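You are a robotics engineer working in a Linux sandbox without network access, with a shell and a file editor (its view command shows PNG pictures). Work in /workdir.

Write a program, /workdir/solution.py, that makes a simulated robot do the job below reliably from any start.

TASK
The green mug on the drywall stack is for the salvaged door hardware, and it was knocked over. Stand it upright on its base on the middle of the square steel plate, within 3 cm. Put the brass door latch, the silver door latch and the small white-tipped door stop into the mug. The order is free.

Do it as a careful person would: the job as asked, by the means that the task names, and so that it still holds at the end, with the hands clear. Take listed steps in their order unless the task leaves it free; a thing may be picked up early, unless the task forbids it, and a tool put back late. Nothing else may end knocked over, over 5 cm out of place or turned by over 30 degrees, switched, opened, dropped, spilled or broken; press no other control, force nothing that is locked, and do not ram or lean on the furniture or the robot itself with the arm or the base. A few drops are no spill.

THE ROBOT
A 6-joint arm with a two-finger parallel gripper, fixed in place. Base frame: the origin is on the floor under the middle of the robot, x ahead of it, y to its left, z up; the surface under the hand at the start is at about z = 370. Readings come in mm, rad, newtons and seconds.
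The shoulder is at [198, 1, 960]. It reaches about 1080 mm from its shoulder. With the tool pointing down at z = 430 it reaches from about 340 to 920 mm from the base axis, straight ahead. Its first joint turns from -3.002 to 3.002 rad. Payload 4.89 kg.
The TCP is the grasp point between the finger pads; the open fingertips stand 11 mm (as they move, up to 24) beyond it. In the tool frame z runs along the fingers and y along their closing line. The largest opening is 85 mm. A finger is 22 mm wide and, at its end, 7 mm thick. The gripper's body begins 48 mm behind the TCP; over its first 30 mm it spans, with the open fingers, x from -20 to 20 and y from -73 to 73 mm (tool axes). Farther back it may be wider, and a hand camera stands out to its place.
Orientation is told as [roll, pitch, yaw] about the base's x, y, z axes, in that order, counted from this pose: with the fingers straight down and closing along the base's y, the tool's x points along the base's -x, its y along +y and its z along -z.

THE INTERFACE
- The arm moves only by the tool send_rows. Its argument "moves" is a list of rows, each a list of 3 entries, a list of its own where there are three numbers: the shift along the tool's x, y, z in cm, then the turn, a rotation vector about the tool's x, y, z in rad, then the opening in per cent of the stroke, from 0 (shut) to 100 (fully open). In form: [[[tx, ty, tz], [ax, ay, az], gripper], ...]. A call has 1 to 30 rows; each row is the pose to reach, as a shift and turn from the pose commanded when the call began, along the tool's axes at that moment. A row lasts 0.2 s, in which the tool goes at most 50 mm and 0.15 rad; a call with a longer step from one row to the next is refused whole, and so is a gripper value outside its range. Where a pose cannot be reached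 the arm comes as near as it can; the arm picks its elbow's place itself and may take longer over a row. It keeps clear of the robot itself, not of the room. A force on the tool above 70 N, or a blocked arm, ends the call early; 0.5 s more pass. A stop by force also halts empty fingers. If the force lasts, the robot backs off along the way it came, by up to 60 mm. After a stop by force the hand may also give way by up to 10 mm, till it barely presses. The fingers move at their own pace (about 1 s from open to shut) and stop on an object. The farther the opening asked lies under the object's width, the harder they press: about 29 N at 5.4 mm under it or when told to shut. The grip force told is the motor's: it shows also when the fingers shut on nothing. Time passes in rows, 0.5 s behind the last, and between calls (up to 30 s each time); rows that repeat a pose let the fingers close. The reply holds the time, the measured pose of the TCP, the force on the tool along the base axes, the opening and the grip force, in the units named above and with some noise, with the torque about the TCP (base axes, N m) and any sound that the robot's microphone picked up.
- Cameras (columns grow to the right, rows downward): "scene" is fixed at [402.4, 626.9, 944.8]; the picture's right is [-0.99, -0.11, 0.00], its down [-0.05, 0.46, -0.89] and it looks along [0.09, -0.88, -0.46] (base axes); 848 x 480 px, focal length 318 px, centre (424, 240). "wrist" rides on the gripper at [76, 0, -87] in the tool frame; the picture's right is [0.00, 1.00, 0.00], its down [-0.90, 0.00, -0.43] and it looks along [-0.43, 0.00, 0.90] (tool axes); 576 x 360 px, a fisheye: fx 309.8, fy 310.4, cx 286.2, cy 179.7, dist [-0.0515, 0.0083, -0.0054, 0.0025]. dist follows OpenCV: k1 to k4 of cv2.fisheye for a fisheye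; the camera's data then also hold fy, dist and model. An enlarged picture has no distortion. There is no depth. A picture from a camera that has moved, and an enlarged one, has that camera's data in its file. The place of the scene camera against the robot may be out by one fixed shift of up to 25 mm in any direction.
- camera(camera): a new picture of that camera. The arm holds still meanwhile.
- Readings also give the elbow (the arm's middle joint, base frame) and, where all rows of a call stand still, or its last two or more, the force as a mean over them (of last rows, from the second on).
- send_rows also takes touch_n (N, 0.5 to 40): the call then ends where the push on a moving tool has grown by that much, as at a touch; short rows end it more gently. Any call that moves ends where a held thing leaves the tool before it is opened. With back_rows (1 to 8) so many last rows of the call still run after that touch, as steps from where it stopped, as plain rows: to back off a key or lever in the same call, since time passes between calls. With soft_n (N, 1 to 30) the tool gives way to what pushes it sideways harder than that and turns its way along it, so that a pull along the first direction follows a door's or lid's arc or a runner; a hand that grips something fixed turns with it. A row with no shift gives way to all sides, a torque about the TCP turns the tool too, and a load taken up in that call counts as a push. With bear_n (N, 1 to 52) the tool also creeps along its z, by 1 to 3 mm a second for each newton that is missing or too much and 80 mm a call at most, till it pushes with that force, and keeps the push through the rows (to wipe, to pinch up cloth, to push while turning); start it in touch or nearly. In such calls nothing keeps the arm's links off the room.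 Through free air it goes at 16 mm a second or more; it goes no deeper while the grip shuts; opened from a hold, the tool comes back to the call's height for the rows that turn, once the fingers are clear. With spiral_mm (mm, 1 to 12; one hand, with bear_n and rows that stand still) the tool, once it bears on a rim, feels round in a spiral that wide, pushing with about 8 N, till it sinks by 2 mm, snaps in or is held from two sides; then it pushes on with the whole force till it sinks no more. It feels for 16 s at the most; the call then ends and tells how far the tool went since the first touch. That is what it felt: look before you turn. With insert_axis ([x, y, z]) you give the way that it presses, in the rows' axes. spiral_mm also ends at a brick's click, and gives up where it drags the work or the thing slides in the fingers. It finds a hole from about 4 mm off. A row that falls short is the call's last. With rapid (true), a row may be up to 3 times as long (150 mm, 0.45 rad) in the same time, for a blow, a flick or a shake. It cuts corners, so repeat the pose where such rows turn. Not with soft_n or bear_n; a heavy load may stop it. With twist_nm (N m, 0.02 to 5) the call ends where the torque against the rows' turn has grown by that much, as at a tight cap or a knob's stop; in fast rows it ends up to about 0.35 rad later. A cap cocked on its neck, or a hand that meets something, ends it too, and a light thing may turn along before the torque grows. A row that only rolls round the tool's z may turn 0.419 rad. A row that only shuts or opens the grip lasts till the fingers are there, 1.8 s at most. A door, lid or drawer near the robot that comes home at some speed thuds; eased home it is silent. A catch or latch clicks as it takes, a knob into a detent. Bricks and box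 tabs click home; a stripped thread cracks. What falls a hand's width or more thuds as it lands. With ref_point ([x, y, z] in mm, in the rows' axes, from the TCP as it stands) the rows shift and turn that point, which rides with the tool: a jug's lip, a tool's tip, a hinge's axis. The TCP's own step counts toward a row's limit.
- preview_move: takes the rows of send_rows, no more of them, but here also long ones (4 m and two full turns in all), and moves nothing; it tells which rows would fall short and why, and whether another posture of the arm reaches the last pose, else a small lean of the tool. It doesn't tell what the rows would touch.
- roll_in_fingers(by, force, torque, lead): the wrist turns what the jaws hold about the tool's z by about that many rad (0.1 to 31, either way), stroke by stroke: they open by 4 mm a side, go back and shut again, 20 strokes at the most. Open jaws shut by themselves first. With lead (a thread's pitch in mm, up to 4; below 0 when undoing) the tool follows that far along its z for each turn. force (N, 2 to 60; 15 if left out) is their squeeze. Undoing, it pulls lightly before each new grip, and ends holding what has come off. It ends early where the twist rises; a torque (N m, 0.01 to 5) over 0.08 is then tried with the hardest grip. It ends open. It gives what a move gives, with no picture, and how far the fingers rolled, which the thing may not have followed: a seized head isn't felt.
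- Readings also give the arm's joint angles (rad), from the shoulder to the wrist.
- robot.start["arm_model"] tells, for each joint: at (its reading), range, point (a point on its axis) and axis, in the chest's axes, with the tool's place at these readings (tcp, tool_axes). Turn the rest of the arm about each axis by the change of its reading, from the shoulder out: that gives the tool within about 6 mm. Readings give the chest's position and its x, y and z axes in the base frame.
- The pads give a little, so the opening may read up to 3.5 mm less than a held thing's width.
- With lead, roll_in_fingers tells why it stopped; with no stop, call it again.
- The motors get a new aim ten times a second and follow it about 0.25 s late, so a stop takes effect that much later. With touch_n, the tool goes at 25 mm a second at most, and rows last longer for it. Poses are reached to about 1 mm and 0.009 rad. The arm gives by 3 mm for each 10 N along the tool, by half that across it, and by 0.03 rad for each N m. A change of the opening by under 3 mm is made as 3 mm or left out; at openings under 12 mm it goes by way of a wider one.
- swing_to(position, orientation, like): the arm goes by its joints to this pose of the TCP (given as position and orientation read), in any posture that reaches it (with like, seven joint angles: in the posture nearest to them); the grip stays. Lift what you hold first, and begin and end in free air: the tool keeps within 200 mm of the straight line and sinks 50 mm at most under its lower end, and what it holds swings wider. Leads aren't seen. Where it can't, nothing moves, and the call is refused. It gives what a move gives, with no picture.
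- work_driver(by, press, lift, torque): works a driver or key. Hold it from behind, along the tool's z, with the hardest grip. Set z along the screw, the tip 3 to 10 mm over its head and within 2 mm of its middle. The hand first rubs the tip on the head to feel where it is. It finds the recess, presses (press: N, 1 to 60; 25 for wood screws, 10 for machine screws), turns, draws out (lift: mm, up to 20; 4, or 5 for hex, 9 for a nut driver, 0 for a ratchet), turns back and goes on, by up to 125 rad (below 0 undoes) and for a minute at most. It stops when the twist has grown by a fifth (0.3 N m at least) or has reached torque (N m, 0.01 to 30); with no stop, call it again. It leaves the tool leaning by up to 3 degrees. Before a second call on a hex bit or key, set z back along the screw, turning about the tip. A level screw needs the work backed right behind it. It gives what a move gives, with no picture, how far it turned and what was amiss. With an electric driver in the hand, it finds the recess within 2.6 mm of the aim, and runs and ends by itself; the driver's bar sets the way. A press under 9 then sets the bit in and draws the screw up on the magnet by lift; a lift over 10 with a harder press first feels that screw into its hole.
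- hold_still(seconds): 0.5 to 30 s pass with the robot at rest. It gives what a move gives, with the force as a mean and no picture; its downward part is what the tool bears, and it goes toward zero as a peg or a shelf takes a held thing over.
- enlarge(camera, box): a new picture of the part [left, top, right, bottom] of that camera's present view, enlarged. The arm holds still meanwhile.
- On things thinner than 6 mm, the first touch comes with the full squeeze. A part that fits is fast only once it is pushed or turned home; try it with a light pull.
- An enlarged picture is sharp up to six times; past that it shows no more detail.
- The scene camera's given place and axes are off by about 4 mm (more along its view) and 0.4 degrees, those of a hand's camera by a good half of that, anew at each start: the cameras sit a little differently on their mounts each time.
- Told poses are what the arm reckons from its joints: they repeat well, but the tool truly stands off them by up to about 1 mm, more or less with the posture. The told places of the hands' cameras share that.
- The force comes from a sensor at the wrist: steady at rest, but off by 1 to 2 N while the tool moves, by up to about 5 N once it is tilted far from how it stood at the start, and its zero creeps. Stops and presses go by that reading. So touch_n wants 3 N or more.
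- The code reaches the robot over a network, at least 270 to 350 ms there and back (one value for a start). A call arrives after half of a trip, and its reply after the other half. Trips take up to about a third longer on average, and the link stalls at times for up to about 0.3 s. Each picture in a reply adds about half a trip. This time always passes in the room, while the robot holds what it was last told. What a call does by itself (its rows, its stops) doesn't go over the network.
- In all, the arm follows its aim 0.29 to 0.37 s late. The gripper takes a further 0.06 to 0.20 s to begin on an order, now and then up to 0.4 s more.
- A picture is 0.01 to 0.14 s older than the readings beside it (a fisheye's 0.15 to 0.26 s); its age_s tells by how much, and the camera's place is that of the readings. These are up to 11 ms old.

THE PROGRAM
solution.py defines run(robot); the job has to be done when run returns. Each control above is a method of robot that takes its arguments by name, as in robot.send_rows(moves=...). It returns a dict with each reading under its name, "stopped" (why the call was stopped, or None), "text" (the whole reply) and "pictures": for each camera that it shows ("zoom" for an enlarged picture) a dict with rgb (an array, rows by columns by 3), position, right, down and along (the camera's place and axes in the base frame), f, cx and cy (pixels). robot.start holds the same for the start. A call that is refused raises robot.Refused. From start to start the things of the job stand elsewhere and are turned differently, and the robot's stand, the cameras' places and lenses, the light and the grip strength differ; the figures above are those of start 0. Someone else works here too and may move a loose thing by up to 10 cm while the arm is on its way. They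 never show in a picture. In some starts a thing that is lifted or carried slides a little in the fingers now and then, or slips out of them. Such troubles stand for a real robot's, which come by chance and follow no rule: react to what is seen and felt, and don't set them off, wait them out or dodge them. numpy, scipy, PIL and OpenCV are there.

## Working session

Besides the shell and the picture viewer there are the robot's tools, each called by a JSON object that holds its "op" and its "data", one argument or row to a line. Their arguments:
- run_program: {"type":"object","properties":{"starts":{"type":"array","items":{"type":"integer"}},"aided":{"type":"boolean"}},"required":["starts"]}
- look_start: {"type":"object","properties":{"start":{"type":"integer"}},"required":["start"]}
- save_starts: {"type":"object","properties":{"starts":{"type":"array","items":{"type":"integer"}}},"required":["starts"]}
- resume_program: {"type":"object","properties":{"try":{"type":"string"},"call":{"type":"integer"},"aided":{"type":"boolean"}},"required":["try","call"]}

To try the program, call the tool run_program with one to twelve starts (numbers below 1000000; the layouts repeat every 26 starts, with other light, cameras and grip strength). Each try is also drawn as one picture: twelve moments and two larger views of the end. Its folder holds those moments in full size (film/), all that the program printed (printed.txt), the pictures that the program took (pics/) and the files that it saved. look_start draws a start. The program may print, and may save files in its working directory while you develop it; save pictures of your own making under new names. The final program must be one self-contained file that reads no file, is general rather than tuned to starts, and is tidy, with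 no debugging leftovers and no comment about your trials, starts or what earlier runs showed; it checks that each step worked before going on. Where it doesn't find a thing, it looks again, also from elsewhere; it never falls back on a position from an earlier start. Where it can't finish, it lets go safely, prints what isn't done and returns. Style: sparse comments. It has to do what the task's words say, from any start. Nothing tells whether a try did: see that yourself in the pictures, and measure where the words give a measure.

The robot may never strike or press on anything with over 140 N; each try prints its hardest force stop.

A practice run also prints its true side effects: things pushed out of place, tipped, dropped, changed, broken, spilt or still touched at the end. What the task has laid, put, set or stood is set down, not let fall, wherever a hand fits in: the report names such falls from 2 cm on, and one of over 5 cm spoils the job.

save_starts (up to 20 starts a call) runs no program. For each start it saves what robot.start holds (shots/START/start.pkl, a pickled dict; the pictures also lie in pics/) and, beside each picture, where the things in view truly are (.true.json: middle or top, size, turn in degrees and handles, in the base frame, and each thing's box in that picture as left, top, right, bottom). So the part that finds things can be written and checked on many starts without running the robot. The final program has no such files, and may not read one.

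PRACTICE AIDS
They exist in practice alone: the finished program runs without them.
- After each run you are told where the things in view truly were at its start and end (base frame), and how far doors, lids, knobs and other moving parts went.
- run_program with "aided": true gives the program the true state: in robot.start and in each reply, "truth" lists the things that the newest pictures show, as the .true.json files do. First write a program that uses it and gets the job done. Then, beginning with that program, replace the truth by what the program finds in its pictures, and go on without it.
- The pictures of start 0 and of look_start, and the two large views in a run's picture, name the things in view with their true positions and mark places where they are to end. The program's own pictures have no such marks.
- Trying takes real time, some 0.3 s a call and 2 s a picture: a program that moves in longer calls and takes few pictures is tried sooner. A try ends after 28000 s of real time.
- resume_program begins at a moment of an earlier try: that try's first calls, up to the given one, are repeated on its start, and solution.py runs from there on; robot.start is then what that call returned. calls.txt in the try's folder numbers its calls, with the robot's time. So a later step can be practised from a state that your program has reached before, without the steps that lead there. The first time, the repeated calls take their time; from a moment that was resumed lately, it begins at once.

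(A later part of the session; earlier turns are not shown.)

```bash
cd /workdir; cat src/job.py
```

```text
# ---------------------------------------------------------------- grips and ways into the mug

class Grip:
    """The pads on a shape's axis at z, from one end, at one of the angles to that axis."""

    def __init__(self, shape, end, z, width, depth, angles, rolls=range(0, 360, 15), flips=(1, -1), margin=0.8, aside=0):
        self.shape, self.end, self.anchor, self.margin = shape, end, z * EZ, margin
        self.angles, self.rolls, self.flips = rad(angles), rad(rolls), flips
        self.width, self.opening = width, min(width + 20, OPEN)
        self.foot = -end * (-end * shape.skin[:, 2]).max() * EZ
        spots = sorted(product(range(-8, 9), range(-1, depth + 1)), key=lambda s: np.hypot(s[0] - aside, 1.5 * (depth - s[1])))
        self.spots = np.array([(x, 0, tip(width) - deep) for x, deep in spots])
        pad = Box((-11, 11), (0, 0), (tip(width) - 24, tip(width))).skin(2.0)
        pad = pad[(abs(pad[:, 0]) == 11) | (pad[:, 2] == pad[:, 2].max())]
        self.pads = np.vstack([pad + side * (width / 2 + margin + 1.5) * EY for side in (-1, 1)])

    def grasps(self, pose, near):
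        """Tool poses that take the shape as it lies; the preferred angles first, then the least turn from `near`."""
        axis, ground = self.end * pose.z, pose(self.shape.skin)[:, 2].min()
        sides = [unit(EZ - axis[2] * axis)] if abs(axis[2]) < 0.8 else [pose.R @ heading(roll) for roll in self.rolls]
        for angle, flip in product(self.angles, self.flips):
            ways = [Pose.facing((0, 0, 0), -np.sin(angle) * u - np.cos(angle) * axis,
                                flip * (np.cos(angle) * u - np.sin(angle) * axis)) for u in sides]
            for way in sorted(ways, key=lambda way: way.gap(near)[1]):
                for spot in self.spots if way.z[2] < -0.5 else ():
                    grasp = way + (pose(self.anchor) - way(spot))
                    pads = grasp(self.pads)
                    if pads[:, 2].min() > ground + 2.3 and self.shape.distance(pose.inv()(pads)).min() > self.margin:
                        yield grasp
                        break

    def stem(self, hold):
        """The frame at the held shape's free end, with z toward the hand and y along the closing line."""
        return Pose.facing(hold(self.foot), self.end * hold.z, np.cross(EY, self.end * hold.z))


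OFF_HANDLE = [*range(-40, 41, 10), *range(140, 221, 10)]
MUG_SIDE = Grip(MUG, 1, 24, 79, 13, (45, 35, 55, 65, 80, 90), OFF_HANDLE, margin=2.5)
MUG_TOP = Grip(MUG, 1, 25, 79, 13, (33, 25, 40), OFF_HANDLE, margin=2.5)
TIP = Grip(STOP, 1, 22, 14, 4, (0, 10), aside=4)
TIP_SIDE = Grip(STOP, 1, 22, 14, 4, (30, 15, 45, 55, 65, 80))
SHAFT = Grip(STOP, 1, -3, 9, 6, (55, 70, 90, 110))
TUBE_END = Grip(LATCH, -1, -27, 22, 5, (35, 42), flips=[1], aside=-6)
BOLT = Grip(LATCH, 1, 32, 14, 4, (55, 65, 10), (0, 180), flips=[1])
TUBE = Grip(LATCH, 1, 4, 22, 7, (90, 70, 110, 55, 125))
SHIFTS = {STOP: [TIP_SIDE, SHAFT], LATCH: [TUBE, BOLT]}


class Way:
    """How a part goes into the mug.

    The track gives its free end as (distance from the mug's axis, height over the floor, outward lean) in the upright
    plane at the azimuth. The fingers may stop `short` above the track's end; the part must get down to `deep`.
    """

    def __init__(self, grip, azimuth, track, short, deep):
        self.grip, self.azimuth, self.track, self.short, self.deep = grip, rad(azimuth), track, short, deep


# The stop stands against the wall and the first latch leans away from it, plate down; the second goes beside them.
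STOP_IN = [Way(TIP, azimuth, [(13, 108, -3), (13, 40, -3), (21.5, 14, -3), (21.5, 0, -3)], 9, 30)
           for azimuth in (0, 90, -90, 180, 45, -45)]
PLATE_DOWN = [Way(TUBE_END, azimuth, [(-2, 108, 14), (-2, 72, 14), (r, 54, 14), (r, 32, 14), (0.5, 14, 17), (0.5, -1, 17)], 8, 28)
              for azimuth, r in ((180, 4.5), (165, 5.5), (-165, 5.5), (180, 7.5), (180, 1), (135, 5), (-135, 5), (90, 5), (-90, 5), (0, 5))]
TUBE_DOWN = [Way(BOLT, azimuth, [(r, 106, 0), (r, 66, 0), (22, 48, 0), (22, 38, 0), (21, 33, -15), (20, 6, -15)], 14, 27)
             for azimuth, r in ((70, 18), (-70, 18), (75, 23), (-75, 23), (45, 20), (-45, 20), (100, 22), (-100, 22), (130, 22), (-130, 22), (180, 22))]


# ---------------------------------------------------------------- the job

class Job:
    def __init__(self, robot):
        self.mug, self.plate = Thing("mug", MUG), Thing("steel plate", PLATE)
        self.parts = [Thing("door stop", STOP), Thing("door latch", LATCH), Thing("door latch", LATCH)]
        self.arm = Arm(robot.start)
        self.room = Room(self.arm, [self.mug, self.plate, *self.parts])
        self.hand = Hand(robot, self.arm, self.room)
        self.eyes = Eyes(robot, self.hand, self.room)
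        self.filled, self.delivered, self.spilt = [], False, False
        self.front = self.contents = None
        self.misses = 0
        self.setbacks = (Trouble, robot.Refused)

    def outside(self):
        return [part for part in self.parts if part not in self.filled]

    def survey(self, offset):
        """Finds the mug, the stack, the plate and the parts that are not in the mug."""
        room, eyes, mug = self.room, self.eyes, self.mug
        last = [mug.pose.p] if mug.pose else []
        views = eyes.sweep(offset)
        for thing in room.things:
            thing.pose = None
        for spot in room.green_spots(views)[:4] + last:
            if not mug.pose and eyes.overlook(self.arm.outward(spot), 400, np.arctan2(self.arm.reach(spot) - 400, 540)):
                eyes.identify(spot, [mug])
        if not mug.pose:
            raise Trouble("didn't find the mug")
        room.lay_out(views, mug.pose.p)
        self.spilt |= not last or not mug.upright()
        wanted = [self.plate] + self.outside() + self.filled * self.spilt
        tried = []
        while len(tried) < 16 and (missing := [thing for thing in wanted if not thing.pose]):
            spots = [thing.pose.p for thing in (self.plate, mug) if thing.pose]
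            spots = [spot for spot in room.strangers() + spots if all(norm(spot - old) > 35 for old in tried)]
            if not spots:
                break
            tried.append(spots[0])
            if eyes.face(spots[0], turns=(3 * offset, 0, 40, -40)):
                room.add(eyes.picture())
                eyes.identify(spots[0], missing)
                room.chart()
        self.filled = [part for part in self.filled if not part.pose]
        self.spilt = bool(self.filled) and not mug.upright()
        dev.survey(self)  #dev
        lost = [part for part in self.outside() if not part.pose]
        if lost and self.contents is not None and mug.upright() and self.gained():
            self.filled.append(lost.pop(0))
        self.misses = self.misses + 1 if lost else 0
        if not self.plate.pose or 0 < self.misses < 3:
            raise Trouble(f"didn't find the {(lost + [self.plate])[0].name}")

    def gained(self):
        """Looks into the mug: is there more in it than at the last look?"""
        before, self.contents = self.contents, self.eyes.inside(self.mug)
        dev.gained(before, self.contents)  #dev
        return before is not None and np.mean(abs(self.contents - before) > 0.2) > 0.05

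    def free_spots(self, thing, near):
        """Roomy places within easy reach, the best first."""
        cells = self.room.cells[::3, ::3]
        space = self.room.space_at(cells, thing)
        merit = np.minimum(space, 150) - 0.6 * abs(self.arm.reach(cells) - 610) - 0.1 * norm(cells - near, axis=-1)
        merit[space < 60] = -np.inf
        spots = []
        while len(spots) < 3 and merit.max() > -np.inf:
            spots.append(cells.reshape(-1, 3)[merit.argmax()])
            merit[norm(cells - spots[-1], axis=-1) < 100] = -np.inf
        return spots

    def workable(self, pose, width, thing, load=None):
        """Whether the hand fits there, and can come and go along its fingers."""
        return (self.arm.slack(pose) > 0.02 and self.hand.clearance(pose + 5 * EZ, width, load, [thing]) > 3.5
                and self.hand.clearance(pose + -55 * pose.z, width, skip=[thing]) > 12)

    def grasps(self, thing, grip, pose=None):
        """The grasps that the arm can make on the thing, each with the hold that it gives."""
        pose = pose or thing.pose
        near = Pose.facing(pose.p, -EZ + 0.3 * heading(self.arm.outward(pose.p)), -heading(self.arm.outward(pose.p)))
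        for grasp in grip.grasps(pose, near):
            hold = grasp.inv() @ pose
            if self.workable(grasp, grip.opening, thing) and thing.shape.distance(hold.inv()(hand_points(grip.opening))).min() > 0.4:
                yield grasp, hold

    def landings(self, thing, grip, hold, spots, near):
        """Poses in which the thing, so held, can be set down on one of the spots."""
        for spot, (rest, _) in product(spots, RESTS[thing.shape][:2 if thing.shape is STOP else 1]):
            poses = [rest.turned(EZ, rad(yaw)) + spot for yaw in range(0, 360, 10)]
            poses = [pose for pose in poses if self.arm.slack(pose @ hold.inv()) > 0.02]
            for pose in sorted(poses, key=lambda pose: norm(self.arm.wrist_angles(pose @ hold.inv()) - self.arm.wrist_angles(near))):
                goal = pose @ hold.inv()
                if self.arm.slack(goal + 40 * EZ) > 0.02 and self.workable(goal, grip.opening, thing, (thing, hold)):
                    yield pose

    def pick(self, thing, grip, grasp):
        """Takes and lifts the thing. Returns False, without moving, where there is no way to the grasp."""
        hand, before = self.hand, thing.pose
        hand.asked = grip.opening
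        if not hand.travel(grasp + -55 * grasp.z):
            return False
        if not self.eyes.confirm(thing) or thing.pose.gap(before)[0] > 8:
            raise Trouble(f"the {thing.name} isn't where it was")
        thing.pose = before
        hand.move(grasp + -45 * grasp.z, grasp + -25 * grasp.z)
        if hand.feel(grasp, 6, 3.0):
            if hand.at.gap(grasp)[0] > 4:
                raise Trouble(f"something is in the way of the {thing.name}")
            hand.move(hand.at + 1.5 * EZ)
        hand.take(thing, grip, grasp.inv() @ thing.pose + (grasp.p - hand.at.p) @ grasp.R * [1, 0, 1])
        hand.move(hand.at + 42 * unit(EZ - hand.at.z), step=8.0)
        return True

    def set_down(self, poses):
        """Lowers the held thing, by touch, into the first of the poses that there is a way to."""
        hand, thing = self.hand, self.hand.held
        pose = next((pose for pose in poses if hand.travel(pose @ hand.hold.inv() + 40 * EZ)), None)
        if not pose:
            raise Trouble(f"found no place for the {thing.name}")
        goal = pose @ hand.hold.inv()
        dev.held(self.eyes)  #dev
        if not hand.feel(goal + 7 * EZ, 4, 2.5):
            hand.feel(goal + -8 * EZ, 4, 1.0)
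        thing.pose = pose
        hand.let_go(20)

    def carry(self, thing, grips, spots, suits=lambda pose: True):
        """Takes the thing to one of the spots and leaves it there in a pose that suits."""
        for spot, grip in product(spots, grips):
            for grasp, hold in self.grasps(thing, grip):
                if any(map(suits, self.landings(thing, grip, hold, [spot], grasp))) and self.pick(thing, grip, grasp):
                    self.set_down(filter(suits, self.landings(thing, grip, self.hand.hold, spots, grasp)))
                    self.eyes.locate(thing)
                    return True
        return False

    def nudge(self, part):
        """Pushes the part with the shut fingers toward more room."""
        hand, width = self.hand, 4
        spot, out = np.append(part.pose.p[:2], TOP + tip(width) + 4), heading(self.arm.outward(part.pose.p))
        ways = sorted(map(heading, rad(range(0, 360, 20))), key=lambda way: -self.room.space_at(spot + 70 * way, part))
        for way, tilt, roll in product(ways[:12], (0, 0.5), rad((90, 270, 0, 180))):
            behind = ((part.pose(part.shape.skin) - spot) @ way).min() - 20
            start = Pose.facing(spot + behind * way + 8 * tilt * EZ, tilt * out - EZ, turn(EZ, roll) @ way)
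            if hand.clearance(start, width) > 1 and all(self.workable(pose, width, part) for pose in line(start, start + 80 * way)):
                hand.jaws(width)
                if hand.travel(start + -55 * start.z):
                    dev.log("nudge", np.degrees(bearing(way)), tilt, roll)  #dev
                    part.pose = None
                    return hand.feel(start, 5, 2.5) or hand.feel(start + 80 * way, 6, 3.0)

    def tracks(self, part, way, hold):
        """Tool paths that take the part, so held, from above the mug as far into it as the fingers fit."""
        mug, width, back = self.mug, way.grip.width, way.grip.stem(hold).inv()
        floor, out = mug.pose(FLOOR * EZ), heading(bearing(mug.pose.x) + self.front + way.azimuth)

        def fits(pose):
            return all(MUG.distance((mug.pose.inv() @ pose)(hand_points(w))).min() > gap for w, gap in ((width, 1.5), (width + 4, 0)))

        sides = [[Pose.facing(floor + r * out + h * EZ, EZ + np.tan(rad(lean)) * out, side * out) for r, h, lean in way.track]
                 for side in (1, -1)]
        for marks in sorted(sides, key=lambda marks: ((marks[-1] @ back).z[2].round(1), -self.arm.slack(marks[0] @ back))):
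            stems = marks[:1] + [pose for a, b in zip(marks, marks[1:]) for pose in line(a, b, 2.0, 0.025)]
            path = [stem @ back for stem in stems]
            while not fits(path[-1]) and stems[len(path) - 1].p[2] < stems[-1].p[2] + way.short:
                path.pop()
            if all(fits(pose) and self.hand.clearance(pose, width, skip=[mug, part]) > 10 for pose in path[::-6] + path[:1]):
                yield path

    def direct(self, part, ways, pose=None):
        """The grasps with which the part can go straight into the mug."""
        return (grasp for grasp, hold in self.grasps(part, ways[0].grip, pose)
                if any(any(self.tracks(part, way, hold)) for way in ways[:2]))

    def fetch(self, part, ways):
        """Takes the part as the ways need it, setting it down somewhere handier first if need be."""
        self.eyes.locate(part)
        for _ in range(4):
            if any(self.pick(part, ways[0].grip, grasp) for grasp in islice(self.direct(part, ways), 4)):
                return
            dev.log("regrasp", part.name)  #dev
            shift = partial(self.carry, part, SHIFTS[part.shape], self.free_spots(part, part.pose.p))
            if not (shift(lambda pose: any(self.direct(part, ways, pose))) or shift()):
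                self.nudge(part)
                break
        raise Trouble(f"can't get a useful hold on the {part.name}")

    def put_in(self, part, ways):
        hand, eyes, mug = self.hand, self.eyes, self.mug
        self.fetch(part, ways)
        for way in ways:
            if not any(self.tracks(part, way, hand.hold)):
                dev.log("no track", np.degrees(way.azimuth))  #dev
                continue
            eyes.locate(mug, 210, (35, 22, 45))
            if not any(hand.travel(path[0]) for path in self.tracks(part, way, hand.hold)):
                continue
            if part.shape is LATCH:
                eyes.check_hold()
            path = min(self.tracks(part, way, hand.hold), key=lambda path: path[0].gap(hand.at)[1], default=None)
            if not path or path[0].gap(hand.at)[1] > 1:
                continue
            hand.move(path[0])
            touched = not hand.follow(path[1:], touch_n=4)
            height = (hand.at @ hand.hold)(way.grip.foot)[2] - mug.pose(FLOOR * EZ)[2]
            dev.log("azimuth", np.degrees(way.azimuth), "height", height, "planned", (path[-1] @ hand.hold)(way.grip.foot)[2] - mug.pose(FLOOR * EZ)[2], "tool", hand.at.z)  #dev
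            if height < way.deep:
                part.pose = None
                if touched:
                    hand.move(hand.at + 1.5 * EZ)
                hand.let_go(5)
                if not self.gained():
                    raise Trouble(f"don't see the {part.name} in the mug")
                return self.filled.append(part)
            hand.move(*path[np.argmin([pose.gap(hand.at)[0] for pose in path])::-1], step=6.0)
        raise Trouble(f"found no room for the {part.name} in the mug")

    def stand_mug(self):
        """Stands the mug where the hand has room to fill it."""
        mug = self.mug
        if not (mug.upright() and 540 < self.arm.reach(mug.pose.p) < 700 and self.room.space_at(mug.pose.p, mug) > 75):
            self.eyes.locate(mug)
            if not self.carry(mug, [MUG_TOP if mug.upright() else MUG_SIDE], self.free_spots(mug, self.plate.pose.p)):
                raise Trouble("can't take the mug")
        if self.spilt:
            raise Trouble("the mug had tipped over with parts in it")
        if not self.filled:
            self.front = self.arm.outward(mug.pose.p) + np.pi / 2 - bearing(mug.pose.x)
        self.gained()

    def fill(self):
        stops, latches = ([part for part in self.outside() if part.pose and part.shape is shape] for shape in (STOP, LATCH))
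        if stops or latches or self.spilt:
            self.stand_mug()
        for stop in stops:
            self.put_in(stop, STOP_IN)
        if len(latches) == 2:
            latches = max(latches, latches[::-1], key=lambda pair: sum(map(any, map(self.direct, pair, (PLATE_DOWN, TUBE_DOWN)))))
        for latch in latches:
            self.put_in(latch, TUBE_DOWN if any(part.shape is LATCH for part in self.filled) else PLATE_DOWN)

    def deliver(self):
        """Carries the mug to the plate, till it is seen to stand on the middle."""
        mug, plate = self.mug, self.plate
        for allowed in (15, 15, 22, 26):
            self.eyes.locate(plate)
            self.eyes.locate(mug)
            dev.log("off plate", norm((mug.pose.p - plate.pose.p)[:2]))  #dev
            if mug.upright() and norm((mug.pose.p - plate.pose.p)[:2]) < allowed:
                self.delivered = True
                return
            inward = -heading(self.arm.outward(plate.pose.p))
            spots = [plate.pose.p + 1.5 * EZ + shift * inward for shift in (0, 4, 8, 12, 18, 24)]
            if not self.carry(mug, [MUG_TOP if mug.upright() else MUG_SIDE], spots):
                raise Trouble("can't carry the mug to the plate")
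        raise Trouble("the mug doesn't stay on the plate's middle")

    def recover(self):
        """Sets down what the hand holds and brings the hand clear."""
        hand = self.hand
        for last in (False, False, True):
            try:
                if hand.held and not last:
                    hand.move(hand.at + 20 * EZ)
                    self.set_down(self.landings(hand.held, hand.grip, hand.hold, self.free_spots(hand.held, hand.at.p), hand.at))
                elif hand.held:
                    hand.held.pose = None
                    hand.feel(hand.at + (TOP - hand.at.p[2]) * EZ, 4, 2.0)
                    hand.let_go(14)
                elif hand.clearance(hand.at) < 60:
                    hand.let_go(14 if hand.asked == 0 else 0)
                hand.travel(hand.at + 60 * EZ)
                return
            except self.setbacks as setback:
                print("Setback:", setback)


def run(robot):
    dev.begin(robot)  #dev
    job = Job(robot)
    for attempt in range(25):
        try:
            job.survey((0, 7, -7, 12)[attempt % 4])
            if attempt < 22:
                job.fill()
            job.deliver()
            break
        except job.setbacks as setback:
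            print("Setback:", setback)
            dev.log("Setback:", setback)  #dev
            job.recover()
    for part in job.outside():
        print(f"Not done: a {part.name} is not in the mug.")
    if not job.delivered:
        print("Not done: the mug is not standing on the plate.")
    dev.end(job)  #dev
```

```bash
cd /workdir; cat src/kin.py src/shapes.py src/view.py
```

```text
"""Stand the green mug on the steel plate, with both door latches and the door stop in it."""
from copy import copy
from functools import cache, partial
from itertools import islice, product

import cv2
import numpy as np
from scipy import ndimage, optimize
from scipy.interpolate import CubicSpline
from scipy.spatial.transform import Rotation as Rot

TOP = 370.0  # height of the drywall stack
EX, EY, EZ = np.eye(3)
DOWN = np.diag([-1.0, 1.0, -1.0])
rad = np.radians
norm = np.linalg.norm


class Trouble(Exception):
    """A step didn't work."""


# ---------------------------------------------------------------- geometry

def unit(v):
    v = np.asarray(v, float)
    return v / np.maximum(norm(v, axis=-1, keepdims=True), 1e-12)


def turn(axis, angle):
    return Rot.from_rotvec(unit(axis) * angle).as_matrix()


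def heading(angle):
    return np.array([np.cos(angle), np.sin(angle), 0.0])


def bearing(v):
    return np.arctan2(v[1], v[0])


def wrap(angle):
    return (angle + np.pi) % (2 * np.pi) - np.pi


def between(a, b):
    return np.arccos(np.clip(unit(a) @ unit(b), -1, 1))


class Pose:
    def __init__(self, p=(0, 0, 0), R=np.eye(3)):
        self.p, self.R = np.array(p, float), R
        self.x, self.y, self.z = R.T

    @staticmethod
    def facing(p, z, x):
        z = unit(z)
        y = unit(np.cross(z, x))
        return Pose(p, np.stack([np.cross(y, z), y, z], 1))

    def __matmul__(self, other):
        return Pose(self.p + self.R @ other.p, self.R @ other.R)

    def __add__(self, shift):
        return Pose(self.p + shift, self.R)

    def __call__(self, points):
        return points @ self.R.T + self.p

    def inv(self):
        return Pose(-self.p @ self.R, self.R.T)

    def turned(self, axis, angle, about=None):
        about, R = self.p if about is None else about, turn(axis, angle)
        return Pose(about + R @ (self.p - about), R @ self.R)

    def gap(self, other):
        return norm(self.p - other.p), np.arccos(np.clip((np.sum(self.R * other.R) - 1) / 2, -1, 1))

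    def toward(self, other, t):
        v = Rot.from_matrix(self.R.T @ other.R).as_rotvec()
        return Pose(self.p + (other.p - self.p) * t, self.R @ Rot.from_rotvec(v * t).as_matrix())


def line(a, b, step=8.0, swing=0.06):
    far, angle = a.gap(b)
    n = int(max(far / step, angle / swing)) + 1
    return [a.toward(b, (i + 1) / n) for i in range(n)]


class Arm:
    """Closed-form kinematics, elbow up, with the lengths of the robot's own model."""

    def __init__(self, start):
        model, real = start["arm_model"], [0, 1, 3, 4, 5, 6]
        pt, ax = np.array(model["point"])[real], np.array(model["axis"])[real]
        self.low, self.high = np.array(model["range"])[real].T
        self.base = np.array(start["chest position"]) + [pt[0, 0], pt[0, 1], pt[1, 2]]
        self.upper = norm(np.cross(pt[2] - pt[1], ax[1]))
        self.fore = norm(np.cross(pt[3] - pt[2], ax[1]))
        self.side = (pt[4] - pt[0]) @ ax[1]
        self.wrist = abs((pt[5] - pt[3]) @ ax[4])
        self.hand = (np.array(model["tcp"]) - pt[4]) @ ax[5]

    def joints(self, pose):
        """Joint angles for a TCP pose, or None where it is out of reach."""
        w = pose.p - self.hand * pose.z - self.base
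        out = np.hypot(w[0], w[1])
        if out < self.side + 20:
            return None
        q1 = bearing(w) - np.arcsin(self.side / out)
        f, n = heading(q1), heading(q1 + np.pi / 2)
        u = unit(np.cross(pose.z, n))
        w = w - self.wrist * u
        a, b = w @ f, w[2]
        c = (a * a + b * b - self.upper ** 2 - self.fore ** 2) / (2 * self.upper * self.fore)
        if abs(c) > 1:
            return None
        q3 = np.arccos(c)
        q2 = np.arctan2(a, b) - np.arctan2(self.fore * np.sin(q3), self.upper + self.fore * c)
        q4 = q2 + q3 - np.arctan2(-u[2], u @ f)
        q6 = np.arctan2(pose.y @ u, -pose.x @ u)
        return np.array([q1, q2, q3, q4, between(pose.z, n), q6])

    def slack(self, pose):
        """Angle left to the nearest joint stop or wrist singularity; below 0 out of reach."""
        q = self.joints(pose)
        if q is None:
            return -1.0
        return min((q - self.low).min(), (self.high - q).min(), q[4] - 0.25, 2.89 - q[4])

    def wrist_angles(self, pose):
        q = self.joints(pose)
        return np.array([q[1] + q[2] - q[3], q[4], q[5]])

    def pose_at(self, p, wrist):
        """The tool at p with the given wrist pitch, bend and roll."""
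        pitch, bend, roll = wrist
        v = p - self.base
        offset = (self.side + self.hand * np.cos(bend)) / np.hypot(v[0], v[1])
        q1 = bearing(v) - np.arcsin(np.clip(offset, -1, 1))
        f, n = heading(q1), heading(q1 + np.pi / 2)
        u = f * np.cos(pitch) - EZ * np.sin(pitch)
        z = np.cross(n, u) * np.sin(bend) + n * np.cos(bend)
        return Pose.facing(p, z, -u * np.cos(roll) - np.cross(z, u) * np.sin(roll))

    def links(self, pose):
        """Points along the wrist and the forearm."""
        q = self.joints(pose)
        f, n = heading(q[0]), heading(q[0] + np.pi / 2)
        u = unit(np.cross(pose.z, n))
        third = pose.p - self.hand * pose.z
        second = third - self.wrist * u
        first = second - (self.side - 7) * n
        elbow = first - self.fore * (np.sin(q[1] + q[2]) * f + np.cos(q[1] + q[2]) * EZ)
        legs = [(third - 15 * pose.z, third), (third, second - 15 * u), (second, first - 15 * n), (first, elbow)]
        return np.vstack([np.linspace(a, b, 5) for a, b in legs])

    def reach(self, p):
        return norm((p - self.base)[..., :2], axis=-1)

    def outward(self, p):
        return bearing(p - self.base)


# ---------------------------------------------------------------- shapes

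def span(a, b, step):
    return np.linspace(a, b, int(np.ceil(abs(b - a) / step)) + 1)


def circle(r, z, n):
    a = np.arange(n) * 2 * np.pi / n
    return np.stack([r * np.cos(a), r * np.sin(a), np.full(n, z)], 1)


class Box:
    def __init__(self, x, y, z):
        self.lo, self.hi = np.sort(np.array([x, y, z], float)).T

    def distance(self, pts):
        d = np.maximum(self.lo - pts, pts - self.hi)
        return norm(np.maximum(d, 0), axis=-1) + np.minimum(d.max(-1), 0)

    def skin(self, step):
        pts = np.array(list(product(*(span(a, b, step) for a, b in zip(self.lo, self.hi)))))
        return pts[self.distance(pts) > -1e-6]

    def edges(self, eye, step):
        """Points, directions and weights of the edges that face the eye."""
        ends = np.array([self.lo, self.hi])
        for k, s, t in product(range(3), (0, 1), (0, 1)):
            i, j = (k + 1) % 3, (k + 2) % 3
            lit = int((eye[i] > ends[s, i]) == s) + int((eye[j] > ends[t, j]) == t)
            if lit and self.hi[k] - self.lo[k] > 4:
                along = span(self.lo[k] + 1.5, self.hi[k] - 1.5, step)
                pts = np.zeros((len(along), 3))
                pts[:, k], pts[:, i], pts[:, j] = along, ends[s, i], ends[t, j]
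                yield pts, np.tile(np.eye(3)[k], (len(pts), 1)), 1.0 if lit == 1 else 0.4


class Rod:
    """A round part along z, with radius r0 at z0 and r1 at z1; hollow inside `bore`."""

    def __init__(self, z0, z1, r0, r1=None, bore=0.0):
        self.z0, self.z1, self.r0, self.r1, self.bore = z0, z1, r0, r1 or r0, bore

    def radius(self, z):
        return np.interp(z, [self.z0, self.z1], [self.r0, self.r1])

    def distance(self, pts):
        z = pts[..., 2]
        a = np.hypot(pts[..., 0], pts[..., 1]) - self.radius(z)
        if self.bore:
            a = np.maximum(a, self.bore - self.r1 - a)
        b = np.maximum(self.z0 - z, z - self.z1)
        return np.hypot(np.maximum(a, 0), np.maximum(b, 0)) + np.minimum(np.maximum(a, b), 0)

    def skin(self, step):
        n = max(8, int(6.3 * self.r0 / step))
        return np.vstack([circle(self.radius(z), z, n) for z in span(self.z0, self.z1, step)])

    def edges(self, eye, step):
        z = span(self.z0 + 1.5, self.z1 - 1.5, step)
        spread = np.arccos(min(1.0, self.r0 / max(np.hypot(eye[0], eye[1]), 1e-6)))
        for side in (-1, 1) if spread > 0.5 else ():
            pts = np.outer(self.radius(z), heading(bearing(eye) + side * spread)) + np.outer(z, EZ)
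            yield pts, np.tile(EZ, (len(z), 1)), 1.0
        for r, z, cap_lit in ((self.r0, self.z0, eye[2] < self.z0), (self.r1, self.z1, eye[2] > self.z1)):
            pts = circle(r, z, max(12, int(6.3 * r / step)))
            side_lit = pts[:, :2] @ eye[:2] > r * r
            for part, weight in ((side_lit != cap_lit, 1.0), (side_lit & cap_lit, 0.4)):
                yield pts[part], np.cross(EZ, pts[part]) / r, weight


class Disc(Rod):
    """A round part that adds no edges of its own."""

    def edges(self, eye, step):
        return ()


class Wire:
    """A bent round bar through the given points."""

    def __init__(self, points, r):
        points = np.array(points, float)
        self.beads = CubicSpline(np.arange(len(points)), points)(np.linspace(0, len(points) - 1, 26))
        self.r = r

    def distance(self, pts):
        return norm(pts[..., None, :] - self.beads, axis=-1).min(-1) - self.r

    def skin(self, step):
        return (self.beads[::2, None] + self.r * np.vstack([np.eye(3), -np.eye(3)])).reshape(-1, 3)

    def edges(self, eye, step):
        ways = unit(np.gradient(self.beads, axis=0))
        across = unit(np.cross(ways, eye - self.beads))
        for side in (-1, 1):
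            yield self.beads + side * self.r * across, ways, 4 / step


class Shape:
    def __init__(self, *parts):
        self.parts = parts
        self.clouds = [part.skin(8.0) for part in parts]
        self.skin = np.vstack(self.clouds)
        self.size = norm(self.skin, axis=1).max()

    def distance(self, pts):
        return np.min([part.distance(pts) for part in self.parts], axis=0)

    def sight_gap(self, pts, eye, depths):
        """How near the lines of sight come to the shape, at these depths before the points."""
        return self.distance(pts + unit(eye - pts) * depths[:, None, None]).min(0)

    def exposed(self, pts, eye):
        return self.sight_gap(pts, eye, np.geomspace(2, 2 * self.size, 16)) > -0.4

    def edges(self, eye, step, gap=3.0):
        """Points, directions and weights of the edges that the eye sees, and points a gap outside them."""
        found = [(p, d, np.full(len(p), w)) for part in self.parts for p, d, w in part.edges(eye, step)]
        pts, ways, weights = map(np.concatenate, zip(*found))
        seen = self.exposed(pts, eye)
        across = np.cross(ways, unit(eye - pts))[seen]
        pts, ways, weights = pts[seen], ways[seen], weights[seen] * norm(across, axis=1)
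        depths = np.geomspace(3, 2 * self.size, 9)
        around = np.vstack([pts + gap * unit(across), pts - gap * unit(across)])
        return pts, ways, weights, around[self.sight_gap(around, eye, np.r_[-depths, 0, depths]) > 0.8 * gap]


# Each shape has its middle at the origin and its long axis along z.
RIM, FLOOR, BORE, FACE = 47.5, -41.0, 35.3, 26.5
MUG = Shape(Rod(-45.5, RIM, 38, 40, bore=BORE), Disc(-RIM, FLOOR, 36),
            Wire([(42, 0, 24.5), (53, 0, 32), (66, 0, 25.5), (72.7, 0, 7), (66, 0, -12), (53, 0, -26), (42, 0, -33)], 5.3))
LATCH = Shape(Rod(-36.3, 24, 10.7), Box((-12.2, 12.2), (-27.6, 27.6), (24, FACE)), Box((-6.5, 6.5), (-6.6, 6.6), (FACE, 37.3)))
STOP = Shape(Rod(-27, -21.5, 13.3, 11), Rod(-21.5, 16, 4.3), Rod(16, 27, 6.8))
PLATE = Shape(Box((-50.3, 50.3), (-50.3, 50.3), (-1.5, 1.5)))


class Thing:
    def __init__(self, name, shape):
        self.name, self.shape = name, shape
        self.pose = None

    def clouds(self, pose=None):
        return [(pose or self.pose)(cloud) for cloud in self.shape.clouds]

    def upright(self):
        return self.pose.z[2] > 0.97


OPEN = 85


def tip(width):
    """How far the fingertips stand beyond the TCP at this opening."""
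    return np.sqrt(57.5 ** 2 - (width / 2 - 5.7) ** 2) - 33.0


def fingers(width):
    h, t = width / 2, tip(width)
    return [Box((-x, x), (s * (h + a), s * (h + b)), (t - c, t - d))
            for s in (-1, 1)
            for x, a, b, c, d in ((11, 0, 7.5, 37.5, 0), (9, 7.5, 13.5, 39, 7), (13.5, 0, 20, 57, 39), (13.5, 20, 32, 57, 43))]


HAND_BODY = [part.skin(14.0) for part in (
    Box((-18, 18), (-22, 22), (-62, -49)), Box((-19, 19), (-43, 43), (-104, -62)), Rod(-230, -100, 43),
    Box((60, 104), (-17, 17), (-122, -80)), Box((-59, -40), (-18, 18), (-126, -80)))]


class Pads:
    """The edges of the open finger pads, as the wrist camera sees them."""
    size = 45.0
    LINES = [((-11, 0, -26), (-11, 0, 6)), ((-6, 0, 11.15), (6, 0, 11.15)), ((10.3, 0.5, 8.75), (10.3, 6.1, 8.75)),
             ((11, 6.6, -26), (11, 6.6, 7)), ((11, 1.5, -26), (11, 1.5, 7)), ((11, 1.5, -26.3), (11, 6.6, -26.3))]

    def edges(self, eye, step, gap):
        ends = np.array([(np.array(ends) + 42.65 * EY) * [1, side, 1] for ends in self.LINES for side in (-1, 1)])
        pts = np.linspace(ends[:, 0], ends[:, 1], 8).reshape(-1, 3)
        return pts, np.tile(unit(ends[:, 1] - ends[:, 0]), (8, 1)), np.ones(len(pts)), np.zeros((0, 3))


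@cache
def hand_clouds(width):
    """Points on the outside of each part of the hand, in the tool frame."""
    h, t = width / 2, tip(width)
    links = [np.vstack([np.linspace((x, s * a, b), (x, s * c, d), 6) + r * way for x in (-half, half) for way in (EY, -EY, EZ)])
             for half, r, a, b, c, d in ((19.5, 6, 13, -77, h + 7.5, t - 48), (9, 8, 56 + h / 7, -66 - h / 2, h + 25, t - 53))
             for s in (-1, 1)]
    return [part.skin(6.0) for part in fingers(width)] + links + HAND_BODY


@cache
def hand_points(width):
    return np.vstack(hand_clouds(width))


# ---------------------------------------------------------------- pictures

def grown(mask, pixels):
    return cv2.distanceTransform(np.uint8(~mask), cv2.DIST_L2, 5) <= pixels


def shrunk(mask, pixels):
    return ~grown(~mask, pixels)


def slopes(image, blur):
    soft = cv2.GaussianBlur(image, None, blur)
    return np.array([np.atleast_3d(cv2.Sobel(soft, -1, *way)) / 8 for way in ((1, 0), (0, 1))])


class View:
    """A picture with its lens and place. `open` marks the pixels that nothing known covers."""

    def __init__(self, pic, shift=np.zeros(3)):
        axes = Rot.from_matrix(np.array([pic["right"], pic["down"], pic["along"]]).T).as_matrix()
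        self.pose = Pose(pic["position"] + shift, axes)
        self.f = np.array([pic["f"], pic.get("fy", pic["f"])])
        self.c = np.array([pic["cx"], pic["cy"]])
        self.lens = np.array(pic["dist"]) if pic.get("model") == "fisheye" else None
        self.log = np.log(np.float32(pic["rgb"][..., :3]) + 12)
        self.size = np.array(self.log.shape[1::-1])
        self.pixels = np.dstack(np.indices(self.log.shape[:2])[::-1])
        self.open = norm((self.pixels - self.c) / self.f, axis=-1) < (np.inf if self.lens is None else 1.0)

    def bend(self, a):
        k, s = self.lens, a * a
        return a * (1 + s * (k[0] + s * (k[1] + s * (k[2] + s * k[3]))))

    def project(self, pts):
        v = (pts - self.pose.p) @ self.pose.R
        if self.lens is None:
            return v[..., :2] / np.maximum(v[..., 2:], 1e-3) * self.f + self.c
        r = np.hypot(v[..., :1], v[..., 1:2]) + 1e-9
        return v[..., :2] / r * self.bend(np.arctan2(r, v[..., 2:])) * self.f + self.c

    def scale(self, point):
        """Pixels per mm at the point."""
        return self.f[0] / norm(point - self.pose.p)

    def sample(self, image, px):
        flat = px.reshape(-1, px.shape[-2], 2).astype(np.float32)
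        return cv2.remap(image, flat, None, cv2.INTER_LINEAR).reshape(px.shape[:-1] + image.shape[2:])

    def at(self, image, pts):
        """The pixels that the points fall on; zero outside the picture."""
        px = np.rint(self.project(pts)).astype(int)
        inside = ((px >= 0) & (px < self.size)).all(-1)
        px[~inside] = 0
        return image[px[..., 1], px[..., 0]] * inside

    def outline(self, clouds, grow):
        """Mask of the convex outlines of some point clouds, each grown by that many mm."""
        mask = np.zeros(self.open.shape, np.uint8)
        for pts in clouds:
            pts = pts[(pts - self.pose.p) @ self.pose.z > 10]
            if len(pts):
                hull = cv2.convexHull(np.int32(np.clip(self.project(pts), -9000, 9000)))
                cv2.fillConvexPoly(mask, hull, 1)
                cv2.polylines(mask, [hull], True, 1, int(2 * grow * self.scale(pts.mean(0))) + 1)
        return mask > 0

    def green(self):
        """Mask of the green things, with their hollows."""
        r, g, b = cv2.GaussianBlur(self.log, None, 1.0).transpose(2, 0, 1)
        mask = np.uint8(grown((g - r > 0.15) & (g - b > 0.2) & self.open, 5))
        for border in cv2.findContours(mask, cv2.RETR_EXTERNAL, cv2.CHAIN_APPROX_SIMPLE)[0]:
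            cv2.fillConvexPoly(mask, cv2.convexHull(border), 1)
        return (mask > 0) & self.open

    def bare(self, seeds):
        """Mask of the plain surface that most of the seed points lie on."""
        plain = (norm(slopes(self.log, 1.3), axis=0).max(-1) < 0.03) & self.open
        labels = ndimage.label(shrunk(plain, 1.5))[0]
        votes = np.bincount(self.at(labels, seeds), minlength=2)[1:]
        return grown(labels == votes.argmax() + 1, 3) & self.open & (votes.max() > 300)
```

```bash
cd /workdir; cat src/find.py src/room.py src/hand.py
```

```text
# ---------------------------------------------------------------- fitting shapes to pictures

TINTS = np.float32([[1 / 3, 1, -0.5], [1 / 3, 0, 1], [1 / 3, -1, -0.5]])


class Match:
    """Scores a shape's pose: the picture should have edges along its edges, and none just outside."""

    def __init__(self, view, shape, doubt=lambda pose: 0.0):
        self.view, self.shape, self.doubt = view, shape, doubt
        image = view.log @ (TINTS[:, 2:] if shape is MUG else TINTS)
        fine, wide = slopes(image, 1.2), slopes(image, 3.0)
        grain = np.percentile(((fine - wide) ** 2).sum(0)[view.open][::7], 35, axis=0) + 4e-7
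        crisp = ((fine - wide) * fine / grain).sum(0).mean(-1).astype(np.float32)
        gx, gy = fine / np.sqrt(grain)
        angle = np.arctan2(2 * (gx * gy).sum(-1), (gx * gx - gy * gy).sum(-1))
        across = np.dstack([np.cos(angle / 2), np.sin(angle / 2)])
        ridge = (crisp > view.sample(crisp, view.pixels + across)) & (crisp >= view.sample(crisp, view.pixels - across))
        strength = np.maximum(crisp, 0) ** 2
        strength *= (ridge & view.open) / (strength + 200)
        self.lines = np.float32(np.dstack([np.cos(angle), np.sin(angle), np.ones_like(angle)]) * strength[..., None])
        self.fields = {}

    def field(self, blur):
        """Nearness to edges from 0 to 1: times the cosine and sine of their doubled direction, and plain."""
        blur = round(max(blur, 1.0), 1)
        if blur not in self.fields:
            soft = cv2.GaussianBlur(self.lines, None, blur) * (2.5 * blur)
            self.fields[blur] = soft / np.maximum(soft[..., 2:], 1) * np.float32([1, 1, 0.7])
        return self.fields[blur]

    def edges(self, pose, blur):
        return self.shape.edges(pose.inv()(self.view.pose.p), 1.5 + 1.5 * blur, 1.5 + 2.2 * blur)

    def trace(self, pose, edges):
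        """Where to sample the field, and what each of its channels counts there."""
        pts, ways, weights, around = edges
        dx, dy = unit(self.view.project(pose(pts + ways)) - self.view.project(pose(pts))).T
        counts = np.zeros((len(pts) + len(around), 3))
        counts[:len(pts), :2] = np.stack([dy * dy - dx * dx, -2 * dx * dy], 1) * weights[:, None] / weights.sum()
        counts[len(pts):, 2] = -1 / max(len(around), 1)
        return pose(np.vstack([pts, around])), counts

    def score(self, pose, edges, field):
        pts, counts = self.trace(pose, edges)
        shown = np.average(self.view.at(self.view.open, pts[:len(edges[2])]), weights=edges[2])
        return (self.view.sample(field, self.view.project(pts)) * counts).sum() / max(shown, 0.5) - self.doubt(pose)

    def refine(self, pose, shifts, axes, blurs):
        """Shifts and turns the pose, along and about the given directions, to the best score nearby."""
        n = len(shifts) + len(axes)
        for blur in blurs:
            edges, start = self.edges(pose, blur), pose
            field = self.field(blur * self.view.scale(pose.p))

            def moved(x):
                spin = Rot.from_rotvec(x[len(shifts):] @ np.reshape(axes, (-1, 3)) / self.shape.size)
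                return Pose(start.p + x[:len(shifts)] @ shifts, spin.as_matrix() @ start.R)

            simplex = np.vstack([np.zeros(n), np.eye(n) * (0.5 + 1.5 * blur)])
            best = optimize.minimize(lambda x: -self.score(moved(x), edges, field), simplex[0], method="Nelder-Mead",
                                     options=dict(initial_simplex=simplex, xatol=0.15 * blur, fatol=0.002))
            pose = moved(best.x)
        return -best.fun, pose

    def search(self, poses, radius, shifts=(EX, EY), axes=(EZ,)):
        """The best score and pose among the poses, each shifted by up to the radius."""
        view, blur = self.view, 0.7 + min(self.shape.size / 50, radius / 15)
        field = self.field(blur * view.scale(poses[0].p))
        grid = np.array(list(product(span(-radius, radius, 1.3 * blur), repeat=len(shifts)))) @ shifts
        hits = []
        for pose in poses:
            pts, counts = self.trace(pose, self.edges(pose, blur))
            scores = view.sample(field, view.project(pts + grid[:, None])).reshape(len(grid), -1) @ counts.ravel()
            hits.append((scores.max(), pose + grid[scores.argmax()]))
        for keep, blurs in ((6, [blur]), (2, [0.8, 0.5])):
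            hits.sort(key=lambda hit: -hit[0])
            hits = [self.refine(pose, shifts, axes, blurs) for _, pose in hits[:keep]]
        return max(hits, key=lambda hit: hit[0])


# ---------------------------------------------------------------- the room

STAND = Shape(Box((-200, 175), (-225, 225), (745, 810)), Rod(0, 1040, 130))
CELL = 4.0
LEVELS = np.array([0, 8, 20, 35, 50, 70, 90, 115, 150, 200, 270, 360, 750.0])


def signed_distance(mask):
    outside, inside = (cv2.distanceTransform(np.uint8(m), cv2.DIST_L2, 5) for m in (~mask, mask))
    return np.clip(outside - inside, -1000, 1000) * CELL


class Room:
    """What is in the hand's way: the things of the job, and a height map of all else."""

    def __init__(self, arm, things):
        self.things = things
        self.corner = np.append(arm.base[:2] - 1200, TOP)
        self.cells = self.corner + CELL * np.dstack([*np.indices((601, 601)), np.zeros((601, 601))])
        self.reach = arm.reach(self.cells)
        self.stack = np.zeros(self.reach.shape, bool)
        self.views = []
        self.chart()

    def green_spots(self, views):
        """Places where the views agree on something green at about the mug's height, the surest first."""
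        cells = self.cells[::2, ::2] + 45 * EZ
        votes = np.array([view.at(view.open + 2 * view.green(), cells) for view in views])
        lead = ((votes == 3).sum(0) - (votes == 1).sum(0)) * (self.reach[::2, ::2] < 1080)
        labels, n = ndimage.label(lead > 0)
        blobs = sorted((labels == i + 1 for i in range(n)), key=lambda blob: (-lead[blob].max(), -blob.sum()))
        return [cells[blob].mean(0) for blob in blobs if blob.sum() > 12]

    def lay_out(self, views, seed):
        """Traces the stack's top: the plain surface around the seed point."""
        near = self.reach < 1200
        bare = norm(self.cells - seed, axis=-1) < 200
        for _ in range(2):
            self.views = [(view, view.bare(self.cells[bare])) for view in views]
            votes = np.array([view.at(view.open + 2 * mask, self.cells) for view, mask in self.views])
            bare = ((votes == 3).sum(0) > (votes == 1).sum(0)) & near
        labels = ndimage.label(shrunk(bare, 6))[0]
        if not labels.any():
            raise Trouble("didn't make out the stack's top")
        core = np.argwhere(labels == np.bincount(labels.ravel())[1:].argmax() + 1)
        hull = cv2.fillConvexPoly(np.zeros(near.shape, np.uint8), cv2.convexHull(np.int32(core[:, ::-1])), 1)
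        self.stack = grown(hull > 0, 3) & near
        self.chart()

    def add(self, view):
        self.views.append((view, view.bare(self.cells[self.stack & (self.height == 0)])))

    def chart(self):
        """Gives each cell the height up to which no view sees past it, and no known thing explains that."""
        known = [cloud for thing in self.things if thing.pose for cloud in thing.clouds()]
        masks = [(view, view.open * np.where(bare, 2, ~view.outline(known, 10))) for view, bare in self.views]
        self.height = np.zeros(self.stack.shape)
        i, j = np.nonzero(self.stack)
        for low, high in zip(LEVELS, LEVELS[1:]) if masks else ():
            votes = np.max([view.at(mask, self.cells[i, j] + low * EZ) for view, mask in masks], axis=0)
            self.height[i[votes == 1], j[votes == 1]] = high
            i, j = i[votes < 2], j[votes < 2]
        for thing in self.things:
            if thing.pose:
                near = norm(self.cells - thing.pose.p, axis=-1) < 150
                gaps = norm(self.cells[near][:, None, :2] - thing.pose(thing.shape.skin)[:, :2], axis=-1).min(1)
                self.height[near] *= gaps > 8
        self.height *= grown(shrunk(self.height > 0, 1.5), 2)
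        beyond = signed_distance(self.stack)
        walls = np.where(beyond > 250, LEVELS[-1], beyond - 60) * (self.reach > 580) * self.stack.any()
        self.sides = np.array([signed_distance(np.maximum(self.height, walls) > low) for low in LEVELS[1:-1]])
        self.space = signed_distance((self.height > 0) | ~self.stack)

    def strangers(self):
        """Places of whatever lies on the stack unexplained; small lone things first."""
        labels, n = ndimage.label(self.height > 0)
        depth, found = -signed_distance(labels > 0) * (self.reach < 1060), []
        for i in range(n):
            blob = labels == i + 1
            area, left = blob.sum() * CELL ** 2, depth * blob
            while left.max() > 7:
                deep = left > 0.6 * left.max()
                spot = self.cells[deep].mean(0) if area < 14000 else self.cells.reshape(-1, 3)[left.argmax()]
                found.append((max(area, 14000) / 20 + self.reach[deep].min(), spot))
                left *= (norm(self.cells - spot, axis=-1) > 60) & (area >= 14000)
        return [spot for _, spot in sorted(found, key=lambda item: item[0])]

    def index(self, pts):
        return tuple(np.clip(np.rint((pts - self.corner)[..., k] / CELL).astype(int), 0, 600) for k in (0, 1))

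    def space_at(self, pts, skip):
        """How far the stack's top is free around the points."""
        gaps = [norm((pts - thing.pose.p)[..., :2], axis=-1) - thing.shape.size for thing in self.things if thing.pose and thing is not skip]
        return np.min([self.space[self.index(pts)], *gaps], axis=0)

    def distance(self, pts, skip=()):
        i, j = self.index(pts)
        side, up = self.sides[:, i, j], pts[:, 2] - TOP - LEVELS[2:, None]
        least = (np.hypot(np.maximum(side, 0), np.maximum(up, 0)) + np.minimum(np.maximum(side, up), 0)).min()
        least = min(least, STAND.distance(pts).min(), pts[:, 2].min() - TOP)
        for thing in self.things:
            if thing.pose and thing not in skip:
                near = pts[norm(pts - thing.pose.p, axis=1) < thing.shape.size + max(least, 0)]
                if len(near):
                    least = min(least, thing.shape.distance(thing.pose.inv()(near)).min())
        return least


# ---------------------------------------------------------------- the hand

class Hand:
    """Moves the tool along paths that keep clear of what is known of the room."""

    def __init__(self, robot, arm, room):
        self.robot, self.arm, self.room = robot, arm, room
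        self.asked = OPEN
        self.held = self.hold = self.grip = None
        self.read(robot.start)

    def read(self, reply):
        self.at = Pose(reply["position"], Rot.from_euler("xyz", reply["orientation"]).as_matrix() @ DOWN)
        self.width = min(round(reply["width"]), OPEN)

    def clearance(self, pose, width=None, load=None, skip=()):
        """Least distance of hand, load and arm from the room."""
        if self.arm.slack(pose) < 0.015:
            return -np.inf
        pts = hand_points(width or max(self.width, self.asked))
        if load or self.held and self.held not in skip:
            thing, hold = load or (self.held, self.hold)
            pts, skip = np.vstack([pts, hold(thing.shape.skin)]), (*skip, thing)
        return min(self.room.distance(pose(pts), skip), self.room.distance(self.arm.links(pose), skip) - 55)

    def rows(self, poses):
        rows, last = [], np.zeros(3)
        for step in (self.at.inv() @ pose for pose in poses):
            spin = Rot.from_matrix(step.R).as_rotvec()
            last = min(spin, spin - 2 * np.pi * unit(spin), key=lambda v: norm(v - last))
            rows.append([(step.p / 10).tolist(), last.tolist(), self.asked / OPEN * 100])
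        return rows

    def follow(self, poses, **options):
        """Sends the poses as rows. Returns False where a touch that was asked for ended them."""
        for chunk in (poses[i:i + 24] for i in range(0, len(poses), 24)):
            reply = self.robot.send_rows(moves=self.rows(chunk), **options)
            self.read(reply)
            dev.rows(self, chunk[-1], reply, options)  #dev
            if self.held and self.width < self.grip.width - 7:
                lost, self.held = self.held, None
                lost.pose = None
                raise Trouble(f"the {lost.name} slipped out of the fingers")
            if reply["stopped"]:
                if options:
                    return False
                raise Trouble(f"the arm was stopped: {reply['stopped']}")
            if self.at.gap(chunk[-1])[0] > 15:
                raise Trouble("the arm fell short")
        return True

    def pace(self, path, step, swing):
        """Spaces rows along a path, easing in and out."""
        path = [self.at] + path
        cost = np.cumsum([0] + [max(np.divide(a.gap(b), (step, swing))) + 1e-9 for a, b in zip(path, path[1:])])
        n = int(cost[-1] + 2.7)
        speed = np.minimum(1, np.minimum(np.arange(1, n + 1), np.arange(n, 0, -1)) * 0.4)
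        marks = np.interp(np.cumsum(speed) / speed.sum() * cost[-1], cost, np.arange(len(path)))
        legs = np.minimum(marks.astype(int), len(path) - 2)
        return [path[i].toward(path[i + 1], m - i) for i, m in zip(legs, marks)] + path[-1:]

    def move(self, *path, step=12.0):
        self.follow(self.pace(list(path), step, 0.08))

    def feel(self, goal, newtons, step):
        """Goes slowly to the goal. Returns True if something was touched on the way."""
        return not self.follow(line(self.at, goal, step, 0.02), touch_n=newtons)

    def routes(self, goal, margin=18.0):
        """Clear ways up, across and down to the goal, the lowest first."""
        start = self.at
        if self.arm.slack(goal) < 0.015 or self.arm.joints(start) is None:
            return
        a, b = self.arm.wrist_angles(start), self.arm.wrist_angles(goal)
        ends = [min(margin, self.clearance(end) - 1.5) for end in (start, goal)]
        n = int(max(norm(goal.p - start.p) / 20, np.abs(b - a).sum() / 0.15)) + 2
        t = np.linspace(0, 1, n + 1)[:, None]
        straight = start.p + (goal.p - start.p) * t
        radius = self.arm.reach(start.p) + (self.arm.reach(goal.p) - self.arm.reach(start.p)) * t
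        outward = unit((straight - self.arm.base) * [1, 1, 0])
        around = (self.arm.base + radius * outward) * [1, 1, 0] + straight * EZ
        inward = straight - 100 * np.sin(np.pi * t) * outward
        low = min(start.p[2], goal.p[2])
        for height, track in product(low + np.array([0, 15, 30, 50, 75, 100, 140, 190, 260, 400]), (straight, around, inward)):
            across = [self.arm.pose_at(np.array([x, y, max(z, height)]), a + (b - a) * s) for (x, y, z), s in zip(track, t)]
            rise, sink = line(start, across[0], 15), line(across[-1], goal, 15)
            checks = [(pose, min(margin, ends[0] + 4 * i, ends[1] + 4 * (n - i))) for i, pose in enumerate(across)]
            checks += [(pose, ends[0]) for pose in rise] + [(pose, ends[1]) for pose in sink]
            if all(self.clearance(pose) >= need for pose, need in checks[2::5] + checks):
                yield rise + across[1:] + sink

    def travel(self, goal):
        """Goes to the goal. Returns False, without moving, where there is no clear way."""
        for path in islice(self.routes(goal), 8):
            poses = self.pace(path, *((25.0, 0.1) if self.held else (40.0, 0.125)))
            preview = self.robot.preview_move(moves=self.rows(poses[::-(len(poses) // 30 + 1)][::-1]))
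            if "would fall short" not in preview:
                return self.follow(poses + poses[-1:])
            dev.log("  preview", preview["text"][:150])  #dev
        return False

    def jaws(self, width):
        self.asked = min(round(width), OPEN)
        self.follow([self.at])

    def take(self, thing, grip, hold):
        """Shuts the fingers and checks that they stand at the thing's width."""
        self.jaws(0)
        if not grip.width - 5 < self.width < grip.width + 3:
            raise Trouble(f"missed the {thing.name}")
        self.held, self.hold, self.grip = thing, hold, grip

    def let_go(self, gap):
        """Opens the fingers by the gap and draws them back."""
        self.held = None
        self.jaws(self.width + gap)
        self.move(self.at + -15 * self.at.z, self.at + -50 * self.at.z + 10 * EZ, step=7.0)
```

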